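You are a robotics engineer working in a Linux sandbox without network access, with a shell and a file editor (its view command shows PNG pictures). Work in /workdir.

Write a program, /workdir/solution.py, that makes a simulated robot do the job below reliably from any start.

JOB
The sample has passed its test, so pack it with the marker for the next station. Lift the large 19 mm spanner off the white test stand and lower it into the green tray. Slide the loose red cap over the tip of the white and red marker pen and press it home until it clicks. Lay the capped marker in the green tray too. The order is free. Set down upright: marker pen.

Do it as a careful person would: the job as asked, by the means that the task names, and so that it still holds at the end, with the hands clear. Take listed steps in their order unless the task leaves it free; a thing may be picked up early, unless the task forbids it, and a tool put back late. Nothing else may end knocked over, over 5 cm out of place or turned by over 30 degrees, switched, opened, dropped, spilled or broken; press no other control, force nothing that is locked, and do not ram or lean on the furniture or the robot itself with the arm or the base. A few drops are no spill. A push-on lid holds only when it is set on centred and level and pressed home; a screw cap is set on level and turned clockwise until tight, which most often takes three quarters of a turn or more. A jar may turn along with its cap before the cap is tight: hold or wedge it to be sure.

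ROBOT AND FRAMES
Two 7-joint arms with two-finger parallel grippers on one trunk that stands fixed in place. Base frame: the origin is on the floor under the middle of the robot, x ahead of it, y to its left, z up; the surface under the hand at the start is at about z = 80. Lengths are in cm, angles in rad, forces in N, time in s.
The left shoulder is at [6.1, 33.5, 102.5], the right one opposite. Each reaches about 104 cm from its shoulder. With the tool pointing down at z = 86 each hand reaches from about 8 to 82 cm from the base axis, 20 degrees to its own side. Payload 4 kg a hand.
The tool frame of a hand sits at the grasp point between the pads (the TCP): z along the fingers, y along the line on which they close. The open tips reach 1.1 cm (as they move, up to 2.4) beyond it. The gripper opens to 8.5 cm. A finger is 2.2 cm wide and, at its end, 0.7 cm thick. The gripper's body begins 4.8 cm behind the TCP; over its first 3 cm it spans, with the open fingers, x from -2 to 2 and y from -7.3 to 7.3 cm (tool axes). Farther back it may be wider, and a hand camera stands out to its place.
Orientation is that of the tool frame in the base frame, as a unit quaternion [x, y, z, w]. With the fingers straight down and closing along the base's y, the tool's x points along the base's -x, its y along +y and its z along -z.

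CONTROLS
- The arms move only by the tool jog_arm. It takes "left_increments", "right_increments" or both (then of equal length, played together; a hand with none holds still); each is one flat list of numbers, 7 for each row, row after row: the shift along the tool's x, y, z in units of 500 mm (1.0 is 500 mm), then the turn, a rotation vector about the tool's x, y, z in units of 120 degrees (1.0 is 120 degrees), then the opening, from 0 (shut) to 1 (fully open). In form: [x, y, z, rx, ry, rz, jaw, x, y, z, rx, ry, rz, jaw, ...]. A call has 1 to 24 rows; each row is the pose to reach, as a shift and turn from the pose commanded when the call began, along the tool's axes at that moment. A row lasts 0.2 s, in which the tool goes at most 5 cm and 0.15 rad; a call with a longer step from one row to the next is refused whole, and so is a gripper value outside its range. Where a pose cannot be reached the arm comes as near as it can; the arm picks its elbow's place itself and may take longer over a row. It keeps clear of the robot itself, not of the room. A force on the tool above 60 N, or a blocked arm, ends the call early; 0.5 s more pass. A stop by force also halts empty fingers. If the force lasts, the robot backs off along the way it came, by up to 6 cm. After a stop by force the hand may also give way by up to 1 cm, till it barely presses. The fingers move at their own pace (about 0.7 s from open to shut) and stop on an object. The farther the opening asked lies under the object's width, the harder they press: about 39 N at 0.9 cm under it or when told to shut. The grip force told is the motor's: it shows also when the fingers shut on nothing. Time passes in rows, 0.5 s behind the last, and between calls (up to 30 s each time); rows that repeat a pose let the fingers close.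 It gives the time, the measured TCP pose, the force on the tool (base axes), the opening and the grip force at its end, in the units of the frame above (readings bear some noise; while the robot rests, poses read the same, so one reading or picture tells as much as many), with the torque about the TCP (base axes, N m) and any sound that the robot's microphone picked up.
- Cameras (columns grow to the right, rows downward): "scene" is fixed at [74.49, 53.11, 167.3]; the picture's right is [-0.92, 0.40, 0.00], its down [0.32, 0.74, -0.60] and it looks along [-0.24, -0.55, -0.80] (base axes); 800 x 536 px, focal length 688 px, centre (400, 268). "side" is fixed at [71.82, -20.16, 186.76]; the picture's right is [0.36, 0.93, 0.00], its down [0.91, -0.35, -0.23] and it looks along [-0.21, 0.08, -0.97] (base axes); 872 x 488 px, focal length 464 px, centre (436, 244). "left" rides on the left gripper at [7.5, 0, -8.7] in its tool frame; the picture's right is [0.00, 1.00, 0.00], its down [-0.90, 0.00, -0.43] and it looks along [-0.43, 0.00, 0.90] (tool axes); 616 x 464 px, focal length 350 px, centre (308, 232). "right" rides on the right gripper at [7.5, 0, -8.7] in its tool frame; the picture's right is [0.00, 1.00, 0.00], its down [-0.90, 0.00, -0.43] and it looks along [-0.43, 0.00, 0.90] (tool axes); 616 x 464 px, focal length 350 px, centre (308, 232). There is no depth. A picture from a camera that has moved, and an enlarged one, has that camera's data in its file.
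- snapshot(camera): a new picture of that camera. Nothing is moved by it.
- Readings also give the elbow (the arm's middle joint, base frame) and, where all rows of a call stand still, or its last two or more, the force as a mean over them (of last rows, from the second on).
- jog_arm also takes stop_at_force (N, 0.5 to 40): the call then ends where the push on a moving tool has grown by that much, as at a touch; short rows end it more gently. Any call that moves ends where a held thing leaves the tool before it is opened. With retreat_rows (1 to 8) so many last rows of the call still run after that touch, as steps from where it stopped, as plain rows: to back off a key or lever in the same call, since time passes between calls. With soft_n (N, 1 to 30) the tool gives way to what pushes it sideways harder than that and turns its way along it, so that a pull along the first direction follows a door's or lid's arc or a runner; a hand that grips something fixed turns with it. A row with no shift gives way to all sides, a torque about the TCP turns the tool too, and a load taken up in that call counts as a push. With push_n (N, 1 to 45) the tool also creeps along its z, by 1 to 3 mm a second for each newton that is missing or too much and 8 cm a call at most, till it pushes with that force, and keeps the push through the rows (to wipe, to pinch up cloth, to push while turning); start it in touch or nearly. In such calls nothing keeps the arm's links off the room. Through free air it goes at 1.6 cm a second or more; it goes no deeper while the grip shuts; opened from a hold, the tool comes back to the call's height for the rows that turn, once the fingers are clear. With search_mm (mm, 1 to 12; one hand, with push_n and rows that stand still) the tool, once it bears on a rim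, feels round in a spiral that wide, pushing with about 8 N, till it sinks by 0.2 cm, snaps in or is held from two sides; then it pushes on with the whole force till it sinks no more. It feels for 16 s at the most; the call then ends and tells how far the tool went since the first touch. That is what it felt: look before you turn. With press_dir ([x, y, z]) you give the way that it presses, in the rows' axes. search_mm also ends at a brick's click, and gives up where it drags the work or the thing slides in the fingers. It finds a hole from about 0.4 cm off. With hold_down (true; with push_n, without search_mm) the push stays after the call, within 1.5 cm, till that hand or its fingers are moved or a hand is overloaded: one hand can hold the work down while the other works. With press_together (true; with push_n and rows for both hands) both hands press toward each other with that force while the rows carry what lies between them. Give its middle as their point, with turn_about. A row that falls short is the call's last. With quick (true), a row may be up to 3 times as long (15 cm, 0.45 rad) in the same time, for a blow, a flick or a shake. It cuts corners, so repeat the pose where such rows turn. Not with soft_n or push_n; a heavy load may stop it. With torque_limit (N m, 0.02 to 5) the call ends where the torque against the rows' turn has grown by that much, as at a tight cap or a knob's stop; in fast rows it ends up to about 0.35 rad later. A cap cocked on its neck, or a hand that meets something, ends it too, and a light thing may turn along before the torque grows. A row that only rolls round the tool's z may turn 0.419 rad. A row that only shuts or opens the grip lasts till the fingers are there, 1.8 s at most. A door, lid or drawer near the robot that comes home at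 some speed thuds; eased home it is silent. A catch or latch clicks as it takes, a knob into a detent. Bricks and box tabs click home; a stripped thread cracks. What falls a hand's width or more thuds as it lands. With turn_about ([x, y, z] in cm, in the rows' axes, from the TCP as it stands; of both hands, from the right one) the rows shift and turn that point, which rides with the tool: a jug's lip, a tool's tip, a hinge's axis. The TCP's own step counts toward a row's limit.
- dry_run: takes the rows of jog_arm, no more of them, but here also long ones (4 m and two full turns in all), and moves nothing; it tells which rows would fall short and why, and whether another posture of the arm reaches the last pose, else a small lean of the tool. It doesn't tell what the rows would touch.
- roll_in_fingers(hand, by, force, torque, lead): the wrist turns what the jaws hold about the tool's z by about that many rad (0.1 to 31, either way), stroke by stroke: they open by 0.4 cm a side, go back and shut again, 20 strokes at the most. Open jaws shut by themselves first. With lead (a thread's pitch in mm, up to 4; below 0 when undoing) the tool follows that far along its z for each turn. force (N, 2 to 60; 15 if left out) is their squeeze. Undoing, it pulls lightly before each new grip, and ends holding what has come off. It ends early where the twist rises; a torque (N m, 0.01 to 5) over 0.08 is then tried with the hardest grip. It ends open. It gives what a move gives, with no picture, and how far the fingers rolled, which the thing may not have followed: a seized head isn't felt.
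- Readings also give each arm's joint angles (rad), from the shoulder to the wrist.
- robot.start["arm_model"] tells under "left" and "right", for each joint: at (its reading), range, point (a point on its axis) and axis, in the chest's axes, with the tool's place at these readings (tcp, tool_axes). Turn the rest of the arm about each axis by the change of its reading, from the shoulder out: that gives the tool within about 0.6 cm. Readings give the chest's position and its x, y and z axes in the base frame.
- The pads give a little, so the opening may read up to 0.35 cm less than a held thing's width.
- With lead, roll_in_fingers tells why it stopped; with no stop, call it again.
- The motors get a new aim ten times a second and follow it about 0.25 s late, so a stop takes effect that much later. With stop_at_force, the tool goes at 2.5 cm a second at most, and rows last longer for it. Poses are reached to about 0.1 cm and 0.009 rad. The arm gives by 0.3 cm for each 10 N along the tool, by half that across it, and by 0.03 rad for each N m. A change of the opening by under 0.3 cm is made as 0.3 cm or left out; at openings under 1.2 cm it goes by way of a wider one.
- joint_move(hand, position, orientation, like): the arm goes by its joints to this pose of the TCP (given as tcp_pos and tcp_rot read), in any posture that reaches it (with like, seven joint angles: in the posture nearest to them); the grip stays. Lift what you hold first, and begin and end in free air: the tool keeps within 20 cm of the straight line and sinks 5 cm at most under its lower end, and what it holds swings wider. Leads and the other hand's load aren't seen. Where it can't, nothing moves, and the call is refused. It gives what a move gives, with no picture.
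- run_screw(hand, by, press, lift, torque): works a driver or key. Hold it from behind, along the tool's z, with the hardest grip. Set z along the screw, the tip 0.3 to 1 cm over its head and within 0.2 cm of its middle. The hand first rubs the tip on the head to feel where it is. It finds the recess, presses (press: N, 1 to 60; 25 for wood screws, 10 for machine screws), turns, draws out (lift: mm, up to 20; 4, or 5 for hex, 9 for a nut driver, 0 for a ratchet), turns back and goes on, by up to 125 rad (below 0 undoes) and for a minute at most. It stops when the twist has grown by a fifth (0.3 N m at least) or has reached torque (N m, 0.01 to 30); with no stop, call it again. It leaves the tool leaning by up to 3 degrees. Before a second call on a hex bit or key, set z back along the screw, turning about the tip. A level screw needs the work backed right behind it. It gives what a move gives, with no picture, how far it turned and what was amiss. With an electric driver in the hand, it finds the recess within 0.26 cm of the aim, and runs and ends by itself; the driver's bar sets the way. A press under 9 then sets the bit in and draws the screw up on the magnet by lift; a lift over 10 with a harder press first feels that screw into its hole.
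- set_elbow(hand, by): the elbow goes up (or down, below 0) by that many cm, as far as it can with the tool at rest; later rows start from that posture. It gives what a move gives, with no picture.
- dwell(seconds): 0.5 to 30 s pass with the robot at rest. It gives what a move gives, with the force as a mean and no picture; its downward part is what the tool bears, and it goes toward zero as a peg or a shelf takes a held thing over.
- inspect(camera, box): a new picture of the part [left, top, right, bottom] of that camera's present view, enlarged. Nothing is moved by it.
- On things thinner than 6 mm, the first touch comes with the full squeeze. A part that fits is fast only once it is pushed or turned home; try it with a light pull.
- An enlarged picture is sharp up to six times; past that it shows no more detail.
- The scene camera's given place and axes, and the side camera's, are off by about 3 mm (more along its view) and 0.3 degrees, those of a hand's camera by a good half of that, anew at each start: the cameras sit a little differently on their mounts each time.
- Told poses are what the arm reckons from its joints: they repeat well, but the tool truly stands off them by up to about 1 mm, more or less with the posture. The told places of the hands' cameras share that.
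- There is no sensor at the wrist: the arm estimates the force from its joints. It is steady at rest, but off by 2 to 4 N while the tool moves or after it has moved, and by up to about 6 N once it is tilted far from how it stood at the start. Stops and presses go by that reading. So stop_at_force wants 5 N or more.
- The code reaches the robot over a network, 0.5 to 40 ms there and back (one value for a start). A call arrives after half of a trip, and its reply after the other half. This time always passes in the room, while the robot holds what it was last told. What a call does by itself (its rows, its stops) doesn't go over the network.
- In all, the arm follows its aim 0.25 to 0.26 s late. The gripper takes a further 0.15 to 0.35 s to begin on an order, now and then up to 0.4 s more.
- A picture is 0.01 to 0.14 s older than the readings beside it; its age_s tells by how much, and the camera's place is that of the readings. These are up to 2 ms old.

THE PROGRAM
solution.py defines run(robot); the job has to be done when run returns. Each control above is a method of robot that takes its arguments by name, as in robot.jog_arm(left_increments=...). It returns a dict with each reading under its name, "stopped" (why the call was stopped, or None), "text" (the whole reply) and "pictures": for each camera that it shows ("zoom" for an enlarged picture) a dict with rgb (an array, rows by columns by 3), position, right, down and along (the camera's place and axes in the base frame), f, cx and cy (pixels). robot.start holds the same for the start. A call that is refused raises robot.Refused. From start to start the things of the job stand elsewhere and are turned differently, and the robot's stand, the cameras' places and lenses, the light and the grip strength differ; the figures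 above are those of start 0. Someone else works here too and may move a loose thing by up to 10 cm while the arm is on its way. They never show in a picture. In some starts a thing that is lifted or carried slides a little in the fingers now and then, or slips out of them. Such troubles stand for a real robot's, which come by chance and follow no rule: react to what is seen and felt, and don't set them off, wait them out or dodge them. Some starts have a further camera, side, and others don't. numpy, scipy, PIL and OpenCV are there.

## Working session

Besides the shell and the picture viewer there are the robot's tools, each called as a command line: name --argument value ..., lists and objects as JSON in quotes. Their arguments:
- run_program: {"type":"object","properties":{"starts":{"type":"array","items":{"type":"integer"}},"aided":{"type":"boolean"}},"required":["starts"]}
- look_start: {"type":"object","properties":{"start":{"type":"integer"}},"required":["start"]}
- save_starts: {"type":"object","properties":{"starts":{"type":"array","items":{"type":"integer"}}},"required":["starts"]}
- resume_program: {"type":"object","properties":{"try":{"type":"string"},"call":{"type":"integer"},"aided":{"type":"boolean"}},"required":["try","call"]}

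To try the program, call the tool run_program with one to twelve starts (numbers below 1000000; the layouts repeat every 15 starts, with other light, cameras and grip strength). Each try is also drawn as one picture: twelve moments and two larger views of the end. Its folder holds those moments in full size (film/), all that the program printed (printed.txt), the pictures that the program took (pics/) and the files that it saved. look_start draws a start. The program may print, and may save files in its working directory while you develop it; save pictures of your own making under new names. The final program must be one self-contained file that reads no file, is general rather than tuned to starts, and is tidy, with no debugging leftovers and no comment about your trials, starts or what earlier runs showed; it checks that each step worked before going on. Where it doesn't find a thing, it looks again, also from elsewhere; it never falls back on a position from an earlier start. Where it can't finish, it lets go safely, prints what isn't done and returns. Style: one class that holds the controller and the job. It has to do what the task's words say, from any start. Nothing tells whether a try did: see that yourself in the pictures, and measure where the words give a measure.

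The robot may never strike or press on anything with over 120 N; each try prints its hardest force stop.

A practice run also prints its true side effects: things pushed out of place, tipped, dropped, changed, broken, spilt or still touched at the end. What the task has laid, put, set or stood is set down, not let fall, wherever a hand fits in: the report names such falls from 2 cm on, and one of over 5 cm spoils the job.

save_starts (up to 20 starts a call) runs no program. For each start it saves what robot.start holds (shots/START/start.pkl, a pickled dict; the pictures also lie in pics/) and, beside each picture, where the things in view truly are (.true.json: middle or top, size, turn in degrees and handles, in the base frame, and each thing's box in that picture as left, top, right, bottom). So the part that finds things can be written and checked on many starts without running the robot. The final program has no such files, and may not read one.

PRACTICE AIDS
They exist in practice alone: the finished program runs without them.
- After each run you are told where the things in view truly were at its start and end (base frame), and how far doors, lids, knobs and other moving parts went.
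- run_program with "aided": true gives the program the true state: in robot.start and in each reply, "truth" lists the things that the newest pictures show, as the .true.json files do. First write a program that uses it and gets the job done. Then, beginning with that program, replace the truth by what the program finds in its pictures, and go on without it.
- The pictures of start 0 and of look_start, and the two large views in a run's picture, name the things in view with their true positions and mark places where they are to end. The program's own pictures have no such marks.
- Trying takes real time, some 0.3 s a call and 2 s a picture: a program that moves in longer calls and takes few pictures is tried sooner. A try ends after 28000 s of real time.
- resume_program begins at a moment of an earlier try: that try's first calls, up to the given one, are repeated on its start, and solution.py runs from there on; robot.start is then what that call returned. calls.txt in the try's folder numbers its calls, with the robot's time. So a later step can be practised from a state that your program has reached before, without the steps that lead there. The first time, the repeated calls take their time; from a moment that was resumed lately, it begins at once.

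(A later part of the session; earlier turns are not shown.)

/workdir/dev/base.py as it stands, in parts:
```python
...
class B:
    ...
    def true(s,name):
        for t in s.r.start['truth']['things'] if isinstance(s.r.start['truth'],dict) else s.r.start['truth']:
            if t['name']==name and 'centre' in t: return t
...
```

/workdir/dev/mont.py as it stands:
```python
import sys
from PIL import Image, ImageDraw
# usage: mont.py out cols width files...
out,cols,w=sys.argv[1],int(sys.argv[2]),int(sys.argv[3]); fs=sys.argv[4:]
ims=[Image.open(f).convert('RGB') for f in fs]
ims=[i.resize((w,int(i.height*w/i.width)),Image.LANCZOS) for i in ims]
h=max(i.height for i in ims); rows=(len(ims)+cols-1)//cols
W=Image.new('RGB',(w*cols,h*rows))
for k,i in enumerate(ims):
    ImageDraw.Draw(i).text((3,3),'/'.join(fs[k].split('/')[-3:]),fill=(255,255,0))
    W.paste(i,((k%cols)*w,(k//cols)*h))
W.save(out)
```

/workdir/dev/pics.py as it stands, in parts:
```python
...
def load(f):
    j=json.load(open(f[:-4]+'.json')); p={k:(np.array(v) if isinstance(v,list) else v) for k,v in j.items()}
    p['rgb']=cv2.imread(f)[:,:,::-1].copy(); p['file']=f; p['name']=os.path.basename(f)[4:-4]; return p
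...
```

View /workdir/dev/m.png

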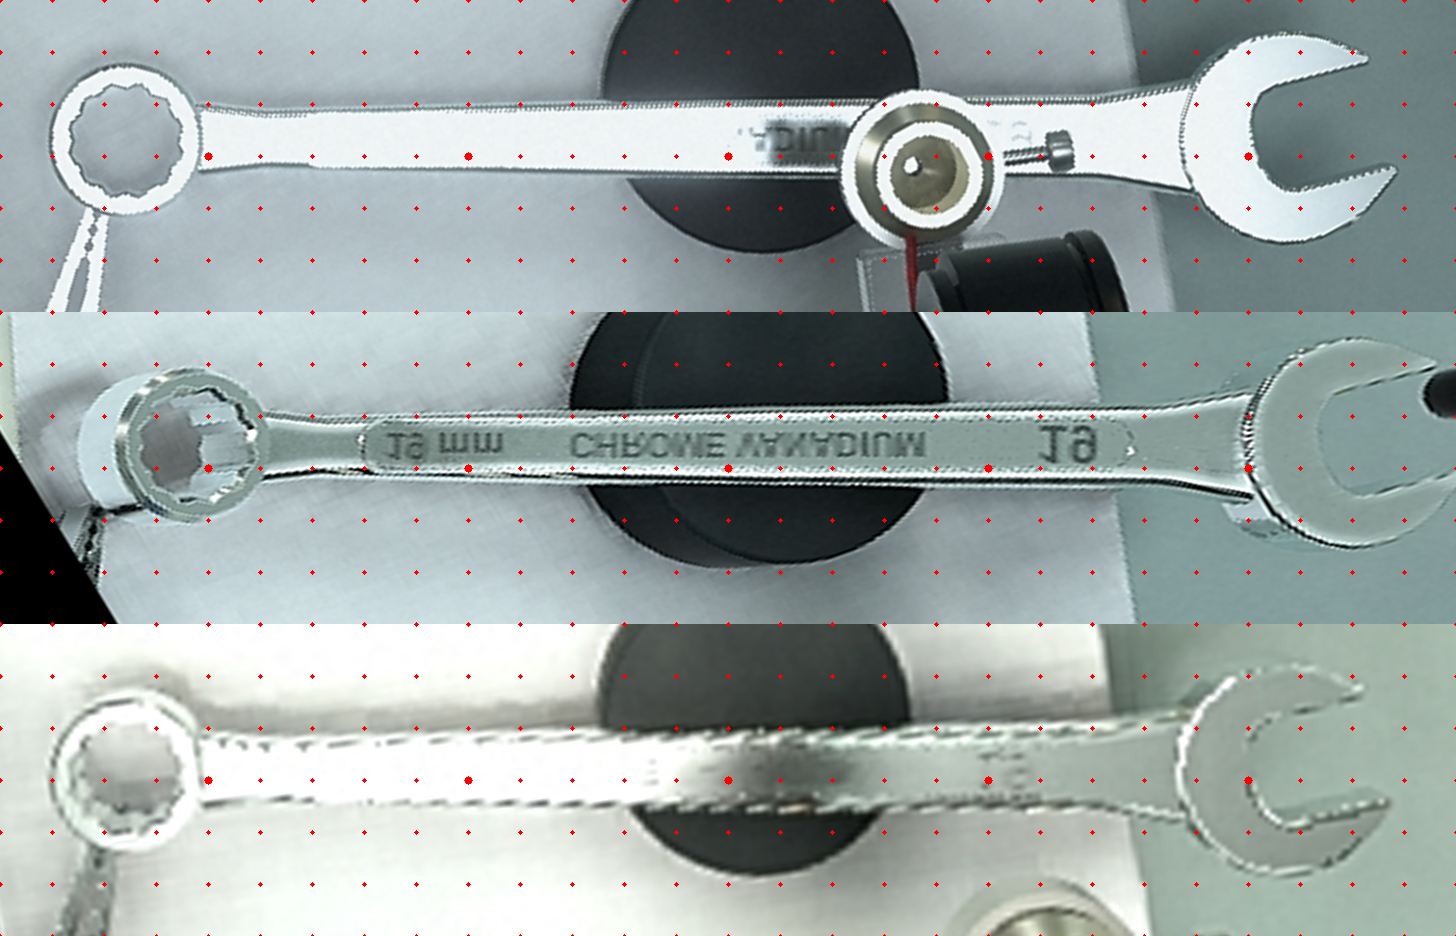

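```bash
cd /workdir; ls; ls dev runs; cat dev/base2.py; cat dev/pics.py; cat dev/tri.py
```

```text
dev
pics
runs
shots
solution.py
start0
dev:
base.py
base2.py
m.png
m_scene0.png
m_scene1.png
m_scene2.png
mont.py
pics.py
t1.py
tab.py
tri.py

runs:
002_start0
003_start0
004_start0
005_start0
006_start0
007_start0
007_start1
008_start0
008_start1
008_start2
008_start3
008_start4
008_start5
009_start0
009_start1
009_start11
009_start13
009_start4
009_start7
import numpy as np, cv2, pickle
from scipy.spatial.transform import Rotation as Rot
def unit(v):
    v=np.asarray(v,float); return v/np.linalg.norm(v)
def frame(z,y):
    z=unit(z); y=np.asarray(y,float); y=unit(y-z*(y@z)); return np.column_stack([np.cross(y,z),y,z])
class B:
    def __init__(s,robot):
        s.r=robot; s.last=robot.start; s.pics=dict(robot.start['pictures']); s.jaw={'left':1.0,'right':1.0}
        for h in s.jaw: s.jaw[h]=min(1,robot.start[h+'_width']/8.5)
    def pose(s,h):
        return np.array(s.last[h+'_tcp_pos'],float), Rot.from_quat(s.last[h+'_tcp_rot']).as_matrix()
    def rows(s,h,p,R,step=4.0,turn=0.13,n=None):
        p0,R0=s.pose(h); d=R0.T@(np.asarray(p,float)-p0); w=Rot.from_matrix(R0.T@R).as_rotvec()
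        n=n or max(1,int(np.ceil(max(np.linalg.norm(d)/step,np.linalg.norm(w)/turn))))
        return [[*(d*k/n/50),*(w*k/n/np.radians(120)),s.jaw[h]] for k in range(1,n+1)]
    def move(s,h,p,R=None,step=4.0,turn=0.13,jaw=None,**kw):
        if R is None: R=s.pose(h)[1]
        if jaw is not None: s.jaw[h]=jaw
        for _ in range(6):
            rows=s.rows(h,p,R,step,turn)
            s.last=s.r.jog_arm(**{h+'_increments':[float(x) for r in rows[:24] for x in r]},**kw)
            if s.last['stopped'] or len(rows)<=24: break
        if s.last["stopped"]: print("STOP",h,np.round(p,1),s.last["stopped"][:150])
        return s.last
    def grip(s,h,j):
        s.jaw[h]=j
        s.last=s.r.jog_arm(**{h+'_increments':[0,0,0,0,0,0,j]})
        pass
    def zoom(s,cam,P,half):
        pic=s.pics[cam]
        d=np.asarray(P)-pic['position']; u=pic['cx']+pic['f']*(d@pic['right'])/(d@pic['along']); v=pic['cy']+pic['f']*(d@pic['down'])/(d@pic['along'])
        H,W=pic['rgb'].shape[:2]
        box=[int(max(0,u-half)),int(max(0,v-half*.75)),int(min(W,u+half)),int(min(H,v+half*.75))]
        return s.r.inspect(camera=cam,box=box)
    def snap(s,cam):
        s.pics[cam]=s.r.snapshot(camera=cam)['pictures'][cam]; return s.pics[cam]
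    def true(s,name):
        for t in s.r.start['truth']['things'] if isinstance(s.r.start['truth'],dict) else s.r.start['truth']:
            if t['name']==name and 'centre' in t: return t
    def path(s,h,p,R,twist=None,step=4.0,turn=0.13,**kw):
        p0,R0=s.pose(h)
        ax=np.cross(R0[:,2],R[:,2]); ang=np.arctan2(np.linalg.norm(ax),R0[:,2]@R[:,2])
        sw=unit(ax)*ang if ang>1e-6 else np.zeros(3)
        M=(Rot.from_rotvec(sw).as_matrix()@R0).T@R; tw=np.arctan2(M[1,0],M[0,0])
        q7=s.last[h+'_joint angles'][6]
        tw=min((tw,tw+2*np.pi,tw-2*np.pi),key=lambda t:abs(q7+(t if h=="left" else -t))+(0 if twist is None else 10*abs(t-twist)))
        n=max(1,int(np.ceil(max(np.linalg.norm(p-p0)/step,np.hypot(ang,tw)/turn))))
        poses=[(p0+(p-p0)*k/n,Rot.from_rotvec(sw*k/n).as_matrix()@R0@Rot.from_rotvec([0,0,tw*k/n]).as_matrix()) for k in range(1,n+1)]
        for i in range(0,n,20):
            p0,R0=s.pose(h); rows=[]
            for pp,RR in poses[i:i+20]: rows+=[*(R0.T@(pp-p0)/50),*(Rot.from_matrix(R0.T@RR).as_rotvec()/np.radians(120)),s.jaw[h]]
            s.last=s.r.jog_arm(**{h+'_increments':[float(x) for x in rows]},**kw)
            if s.last['stopped']: break
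        if s.last["stopped"]: print("STOP",h,np.round(p,1),s.last["stopped"][:150])
    def tr(s,*names):
        r=s.r.snapshot(camera='scene'); out={}
        for t in r['truth']:
            if t['name'] in names and 'centre' in t: print('   TRUE',t); out[t['name']]=t
        return out
    def extra(s):
        print('   ',[l for l in s.last['text'].split('\n') if not l.startswith(('left_','right_','chest','time_s'))])
import json,glob,numpy as np,cv2,os
def load(f):
    j=json.load(open(f[:-4]+'.json')); p={k:(np.array(v) if isinstance(v,list) else v) for k,v in j.items()}
    p['rgb']=cv2.imread(f)[:,:,::-1].copy(); p['file']=f; p['name']=os.path.basename(f)[4:-4]; return p
def run(d): return [load(f) for f in sorted(glob.glob(f'/workdir/runs/{d}/pics/*.png'))]
def grid(ims,cols,w,out='/workdir/dev/m.png'):
    ims=[cv2.resize(i if i.ndim==3 else np.dstack([i]*3),(w,int(i.shape[0]*w/i.shape[1])),interpolation=cv2.INTER_AREA) for i in ims]
    h=max(i.shape[0] for i in ims); W=np.zeros((h*((len(ims)+cols-1)//cols),w*cols,3),np.uint8)
    for k,i in enumerate(ims): W[(k//cols)*h:(k//cols)*h+i.shape[0],(k%cols)*w:(k%cols+1)*w]=i
    cv2.imwrite(out,W[:,:,::-1])
def proj(p,P):
    d=np.asarray(P,float)-p['position']; z=d@p['along']
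    return np.stack([p['cx']+p['f']*(d@p['right'])/z,p['cy']+p['f']*(d@p['down'])/z],-1)
def rect(p,o,a,b,ra,rb,k):
    A,B=np.meshgrid(np.arange(ra[0],ra[1],1/k),np.arange(rb[0],rb[1],1/k))
    uv=proj(p,o+A[...,None]*a+B[...,None]*b).astype(np.float32)-.5
    im=cv2.remap(p['rgb'],uv[...,0],uv[...,1],cv2.INTER_CUBIC)
    for x in range(int(np.ceil(ra[0])),int(ra[1])+1):
        for y in range(int(np.ceil(rb[0])),int(rb[1])+1):
            cv2.circle(im,(int((x-ra[0])*k),int((y-rb[0])*k)),2 if x%5 or y%5 else 4,(255,0,0),-1)
    return im
import json,numpy as np
def cam(f):
    j=json.load(open(f)); return {k:np.array(v) for k,v in j.items()}
def ray(c,u,v):
    d=c['along']+c['right']*(u-c['cx'])/c['f']+c['down']*(v-c['cy'])/c['f']; return d/np.linalg.norm(d)
def tri(*obs):
    A=np.zeros((3,3));b=np.zeros(3)
    for c,u,v in obs:
        d=ray(c,u,v);M=np.eye(3)-np.outer(d,d);A+=M;b+=M@c['position']
    p=np.linalg.solve(A,b)
    return p.round(2),[round(float(np.linalg.norm(np.cross(ray(c,u,v),p-c['position']))),2) for c,u,v in obs]
def onz(c,u,v,z):
    d=ray(c,u,v); return (c['position']+d*(z-c['position'][2])/d[2]).round(2)
```

View /workdir/start0/pics/000_scene.png

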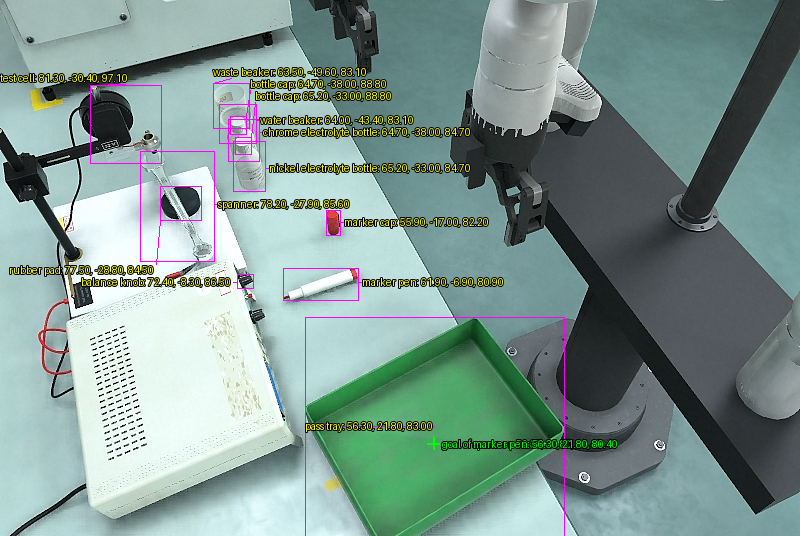

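```bash
cd /workdir; ls runs/004_start0 runs/004_start0/pics runs/008_start5 runs/008_start5/pics; tail -30 runs/004_start0/calls.txt | cut -c1-200; cat runs/004_start0/printed.txt | cut -c1-220 | head -40; python3 -c "
import pickle,json
s=pickle.load(open('shots/0/start.pkl','rb')); print(s.keys()); print({k:type(v) for k,v in s['pictures']['left'].items()})
"; python3 -c "
import json
for t in json.load(open('/workdir/shots/0/pics/000_scene.true.json')): print(t)
" | cut -c1-260
```

```text
runs/004_start0:
calls.txt
film
film.png
pics
printed.txt
solution.py

runs/004_start0/pics:
000_left.json
000_left.png
000_right.json
000_right.png
000_scene.json
000_scene.png
000_side.json
000_side.png
005_right.json
005_right.png
009_right.json
009_right.png
012_scene.json
012_scene.png
014_right.json
014_right.png
015_scene.json
015_scene.png
018_left.json
018_left.png
022_left.json
022_left.png
024_left.json
024_left.png
026_left.json
026_left.png
027_scene.json
027_scene.png
034_left.json
034_left.png
035_right.json
035_right.png
036_scene.json
036_scene.png
037_zoom.json
037_zoom.png

runs/008_start5:
calls.txt
film
film.png
pics
printed.txt
solution.py

runs/008_start5/pics:
000_left.json
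000_left.png
000_right.json
000_right.png
000_scene.json
000_scene.png
000_side.json
000_side.png
005_right.json
005_right.png
012_right.json
012_right.png
015_right.json
015_right.png
018_right.json
018_right.png
023_scene.json
023_scene.png
4 7.2 s snapshot
5 8.5 s jog_arm
6 9.2 s jog_arm
7 10.3 s jog_arm
8 10.3 s snapshot
9 11.8 s jog_arm
10 11.8 s snapshot
11 15.9 s jog_arm
12 16.0 s snapshot
13 16.0 s snapshot
14 17.1 s jog_arm
15 19.9 s jog_arm
16 19.9 s snapshot
17 21.6 s jog_arm
18 22.3 s jog_arm
19 22.3 s snapshot
20 23.6 s jog_arm
21 23.6 s snapshot
22 24.5 s jog_arm
23 24.5 s snapshot
24 24.6 s snapshot
25 26.7 s jog_arm
26 29.5 s jog_arm
27 31.0 s jog_arm
28 32.1 s jog_arm
29 32.8 s jog_arm
30 32.8 s snapshot
31 32.8 s snapshot
32 32.8 s snapshot
33 32.9 s inspect
path right [57.   -6.9  98.55] -> [56.99, -6.89, 98.64] F [-1.9, 0.1, -0.5] q [0.335, 0.696, -0.279, 1.068, 0.175, 1.398, -0.585] None
move right [61.   -6.9  87.55] -> [60.99, -6.95, 87.62] F [-0.2, 0.0, 1.0] w 4.32 None
move right [61.   -6.9  82.55] -> [61.03, -6.98, 82.46] F [-1.7, 0.1, 0.3] w 4.32 None
move right [61.   -6.9  82.55] -> [61.08, -6.85, 82.59] F [-1.0, -1.8, 1.3] w 4.32 None
grip right 0 1.77 38.5 None
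    ["right joints allow a turn about the tool's z of: [3.142, -4.014]"]
move right [58.   -6.9  90.55] -> [57.97, -6.85, 90.58] F [-1.1, -0.8, 0.9] w 1.77 None
   TRUE {'name': 'marker pen', 'centre': [58.9, -6.9, 88.9], 'size': [1.8, 1.8, 11.8], 'yaw': -90.0, 'tilt': 90, 'foot_top_z': [87.8, 89.9]}
path right [ 50. -25.  96.] -> [50.01, -25.01, 95.99] F [-0.5, -2.4, -0.8] q [-1.127, 1.639, -1.415, 1.637, 0.0, 1.058, 1.744] None
   TRUE {'name': 'marker pen', 'centre': [50.0, -23.4, 96.9], 'size': [1.8, 1.8, 11.8], 'yaw': -9.0, 'tilt': 0, 'foot_top_z': [91.0, 102.8]}
path right [ 45. -35. 100.] -> [44.87, -34.97, 100.12] F [-1.5, -1.3, 1.2] q [-1.337, 1.56, -1.447, 1.606, -0.033, 1.304, 1.702] None
path left [ 55.9 -17.   92.2] -> [55.87, -16.89, 92.11] F [-1.1, 1.2, -0.5] q [0.775, 1.269, -0.344, 0.059, 0.335, 1.817, 2.347] None
move left [ 55.9 -17.   84.2] -> [56.0, -17.0, 84.2] F [-0.3, 0.3, -0.5] w 4.23 None
move left [ 55.9 -17.   84.2] -> [55.85, -17.07, 84.19] F [0.2, 0.7, -0.9] w 4.23 None
grip left 0 1.8 38.5 None
    ["left joints allow a turn about the tool's z of: [0.698, -5.411]"]
move left [ 55.9 -17.   87.2] -> [55.86, -17.01, 87.18] F [-0.2, 1.1, -0.9] w 1.8 None
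   TRUE {'name': 'marker cap', 'centre': [55.8, -16.9, 85.2], 'size': [1.8, 2.0, 4.4], 'yaw': -90.0, 'tilt': 0, 'foot_top_z': [83.0, 87.4]}
move left [ 52.  -3. 112.] -> [51.86, -2.88, 111.9] F [-0.7, 0.4, -0.3] w 1.8 None
move right [52.   -4.65 96.  ] -> [52.11, -4.71, 95.94] F [-3.2, -3.5, 0.0] w 1.77 None
move right [52.   -4.65 96.  ] -> [51.87, -4.65, 96.02] F [-2.3, -2.6, -0.1] w 1.77 None
move left [ 52.   -3.  107.7] -> [52.01, -2.94, 107.71] F [0.0, 0.6, 1.4] w 1.8 None
move left [ 52.   -3.  107.7] -> [52.07, -3.06, 107.71] F [0.2, 0.8, 0.3] w 1.8 None
    ["left joints allow a turn about the tool's z of: [0.698, -5.76]"]
   TRUE {'name': 'marker pen', 'centre': [51.9, -3.0, 97.0], 'size': [1.8, 1.8, 11.8], 'yaw': -10.0, 'tilt': 0, 'foot_top_z': [91.1, 102.9]}
   TRUE {'name': 'marker cap', 'centre': [52.0, -3.0, 105.6], 'size': [1.8, 2.0, 4.4], 'yaw': -90.0, 'tilt': 0, 'foot_top_z': [103.4, 107.8]}
dict_keys(['stopped', 'text', 'time_s', 'left_tcp_pos', 'left_tcp_rot', 'left_contact_force', 'left_wrist_torque', 'left_width', 'left_gripper_force', 'left_joint angles', 'left_elbow', 'right_tcp_pos', 'right_tcp_rot', 'right_contact_force', 'right_wrist_torque', 'right_width', 'right_gripper_force', 'right_joint angles', 'right_elbow', 'chest position', 'chest axes', 'pictures', 'arm_model'])
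{'position': <class 'numpy.ndarray'>, 'right': <class 'numpy.ndarray'>, 'down': <class 'numpy.ndarray'>, 'along': <class 'numpy.ndarray'>, 'f': <class 'float'>, 'cx': <class 'float'>, 'cy': <class 'float'>, 'age_s': <class 'float'>, 'rgb': <class 'numpy.ndarray'>}
time_s
things
```

```bash
cd /workdir; python3 -c "
import json
for t in json.load(open('/workdir/shots/0/pics/000_scene.true.json'))['things']: print(t)
" | cut -c1-220; sed -n '/def run/,$p' runs/004_start0/solution.py; python3 -c "
import pickle,json
s=pickle.load(open('shots/0/start.pkl','rb')); print(s['text'][:1500]); print(s['arm_model']['left'])
" | cut -c1-1500; python3 dev/mont.py dev/m.png 2 700 runs/004_start0/pics/034_left.png runs/004_start0/pics/035_right.png runs/004_start0/pics/036_scene.png runs/004_start0/pics/014_right.png
```

```text
{'name': 'spanner', 'centre': [78.2, -27.9, 85.6], 'size': [25.8, 4.1, 1.1], 'yaw': -82.0, 'tilt': 0, 'foot_top_z': [85.0, 86.1], 'box': [140, 151, 214, 261]}
{'name': 'pass tray', 'top': [56.3, 21.8, 80.4], 'size': [26.4, 19.4], 'yaw': 8.0}
{'name': 'marker pen', 'centre': [61.9, -6.9, 80.9], 'size': [1.8, 1.8, 11.8], 'yaw': -90.0, 'tilt': 90, 'foot_top_z': [79.8, 81.9], 'box': [283, 268, 358, 300]}
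{'name': 'bottle cap', 'centre': [65.2, -33.0, 88.8], 'size': [2.4, 2.4, 1.8], 'yaw': -123.0, 'tilt': 0, 'foot_top_z': [87.9, 89.7], 'box': [235, 137, 251, 154]}
{'name': 'bottle cap', 'centre': [64.7, -38.0, 88.8], 'size': [2.4, 2.4, 1.8], 'yaw': -98.0, 'tilt': 0, 'foot_top_z': [87.9, 89.7], 'box': [230, 116, 246, 134]}
{'name': 'marker cap', 'centre': [55.9, -17.0, 82.2], 'size': [1.8, 2.0, 4.4], 'yaw': -90.0, 'tilt': 0, 'foot_top_z': [80.0, 84.4], 'box': [326, 210, 340, 235]}
{'name': 'nickel electrolyte bottle', 'centre': [65.2, -33.0, 84.7], 'size': [4.4, 4.4, 9.4], 'yaw': -123.0, 'tilt': 0, 'foot_top_z': [80.0, 89.4], 'box': [233, 141, 265, 191]}
{'name': 'chrome electrolyte bottle', 'centre': [64.7, -38.0, 84.7], 'size': [4.4, 4.4, 9.4], 'yaw': -98.0, 'tilt': 0, 'foot_top_z': [80.0, 89.4], 'box': [228, 119, 259, 161]}
{'name': 'pass tray', 'centre': [56.3, 21.8, 83.0], 'size': [27.0, 20.0, 6.0], 'yaw': 8.0, 'tilt': 0, 'foot_top_z': [80.0, 86.0], 'box': [305, 317, 564, 536]}
{'name': 'water beaker', 'centre': [64.0, -43.4, 83.1], 'size': [5.4, 5.4, 6.2], 'yaw': -138.0, 'tilt': 0, 'foot_top_z': [80.0, 86.2], 'box': [219, 104, 256, 143]}
{'name': 'test cell', 'centre': [81.3, -30.4, 97.1], 'handles': [[82.8, -30.4, 107.4]], 'moves': 'slides', 'axis': [0.0, 0.0, 1.0], 'now': -0.2, 'shut_open': [-0.2, 0.4], 'box': [90, 85, 161, 163]}
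{'name': 'balance knob', 'centre': [72.4, -8.3, 86.5], 'handles': [[71.9, -8.3, 86.5]], 'moves': 'turns', 'axis': [0.99, -0.03, -0.13], 'pivot': [72.8, -8.3, 86.4], 'now': 0.0, 'shut_open': [-120.0, 120.0], 'box': [237, 
{'name': 'stop key', 'centre': [73.7, 5.0, 87.9], 'handles': [[73.5, 5.0, 87.9]], 'moves': 'slides', 'axis': [0.99, -0.03, -0.13], 'now': -0.0, 'shut_open': [0.0, 0.2]}
{'name': 'waste beaker', 'centre': [63.5, -49.6, 83.1], 'size': [5.4, 5.4, 6.2], 'yaw': -140.0, 'tilt': 0, 'foot_top_z': [80.0, 86.2], 'box': [213, 83, 249, 128]}
{'name': 'rubber pad', 'centre': [77.5, -28.8, 84.5], 'size': [6.1, 6.1, 1.4], 'yaw': -90.0, 'tilt': 0, 'foot_top_z': [83.8, 85.2], 'box': [160, 186, 201, 220]}
{'name': 'list key', 'centre': [73.5, 1.3, 87.9], 'handles': [[73.4, 1.3, 87.9]], 'moves': 'slides', 'axis': [0.99, -0.03, -0.13], 'now': -0.0, 'shut_open': [0.0, 0.2]}
def run(robot):
    b=B(robot); A=np.array
    m=A(b.true('marker pen')['centre']); c=A(b.true('marker cap')['centre']); t=A(b.true('pass tray')['centre'])
    R=frame([0,0,-1],[0,-1,0]); g=A([m[0]-0.9,m[1],82.55])
    b.jaw['right']=.5
    b.path('right',g+[-4,0,16],R)
    b.move('right',g+[0,0,5],R); b.snap('right')
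    b.move('right',g,R,step=1.5); b.move('right',g,R)
    b.grip('right',0); b.extra(); b.snap('right')
    b.move('right',g+[-3,0,8],R,step=2); b.tr('marker pen')
    RA=frame([0,1,0],[1,0,0]); pa=A([50,-25,96.])
    b.path('right',pa,RA); b.snap('right'); b.tr('marker pen')
    b.path('right',A([45,-35,100.]),RA)
    RB=frame([0,0,-1],[0,1,0]); gc=A([c[0],c[1],84.4-0.2])
    b.jaw['left']=.5
    b.path('left',gc+[0,0,8],RB); b.snap('left')
    b.move('left',gc,RB,step=1.5); b.move('left',gc,RB); b.snap('left')
    b.grip('left',0); b.extra(); b.snap('left')
    b.move('left',gc+[0,0,3],RB,step=1.5); b.snap('left'); b.tr('marker cap')
    b.move('left',A([52,-3,112.]),RB)
    pa=A([52,-4.65,96.]); b.move('right',pa,RA); b.move('right',pa,RA)
    top=96+6.8
    b.move('left',A([52,-3,top+4.2+.7]),RB,step=1.5); b.move('left',A([52,-3,top+4.2+.7]),RB); b.extra()
    b.snap('left'); b.snap('right'); b.tr('marker cap','marker pen')
    b.zoom('scene',[52,-3,top],60)
time_s: 0.0
left_tcp_pos: [44.64, 10.8, 109.88]
left_tcp_rot: [0.001, 1.0, 0.0, -0.001]
left_contact_force: [0.0, 0.0, 0.0]
left_wrist_torque: [0.0, 0.0, 0.0]
left_width: 8.53
left_gripper_force: 0.0
left_joint angles: [0.223, 0.354, -0.447, 1.292, 0.15, 1.529, 2.491]
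left_elbow: [20.1, 30.39, 141.99]
right_tcp_pos: [47.56, -26.36, 106.74]
right_tcp_rot: [0.001, 1.0, 0.0, 0.001]
right_contact_force: [0.0, 0.0, 0.0]
right_wrist_torque: [0.0, 0.0, 0.0]
right_width: 8.53
right_gripper_force: 0.0
right_joint angles: [-0.578, 0.497, -1.185, 1.452, 0.461, 1.494, 2.545]
right_elbow: [21.9, -44.51, 139.7]
chest position: [-0.0, -0.0, 102.47]
chest axes: [[1.0, -0.0002, 0.0], [0.0002, 1.0, 0.0], [0.0, 0.0, 1.0]]
{'at': [0.2234, 0.35413, -0.44646, 1.29119, 0.14923, 1.52926, 2.49146], 'range': [[-3.05433, 3.05433], [-2.19911, 2.19911], [-3.05433, 3.05433], [0.03491, 2.53073], [-3.05433, 3.05433], [-2.04204, 2.04204], [-3.05433, 3.05433]], 'point': [[6.0, 33.0, -12.84], [6.12, 33.52, 0.0], [13.38, 32.53, 19.73], [20.11, 30.41, 39.56], [36.29, 17.27, 38.78], [44.69, 10.84, 38.34], [44.67, 10.81, 21.59]], 'axis': [[0.0, 0.0, -1.0], [0.2215, 0.9752, 0.0], [0.3382, -0.0768, 0.9379], [0.5947, 0.7899, -0.1497], [0.7944, -0.606, -0.0418], [0.6065, 0.7951, -0.0012], [-0.001, -0.0008, -1.0]], 'slides': [False, False, False, False, False, False, False], 'tcp': [44.65, 10.8, 7.39], 'tool_axes': [[-1.0, 0.0015, 0.001], [0.0015, 1.0, -0.0008], [-0.001, -0.0008, -1.0]]}
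```

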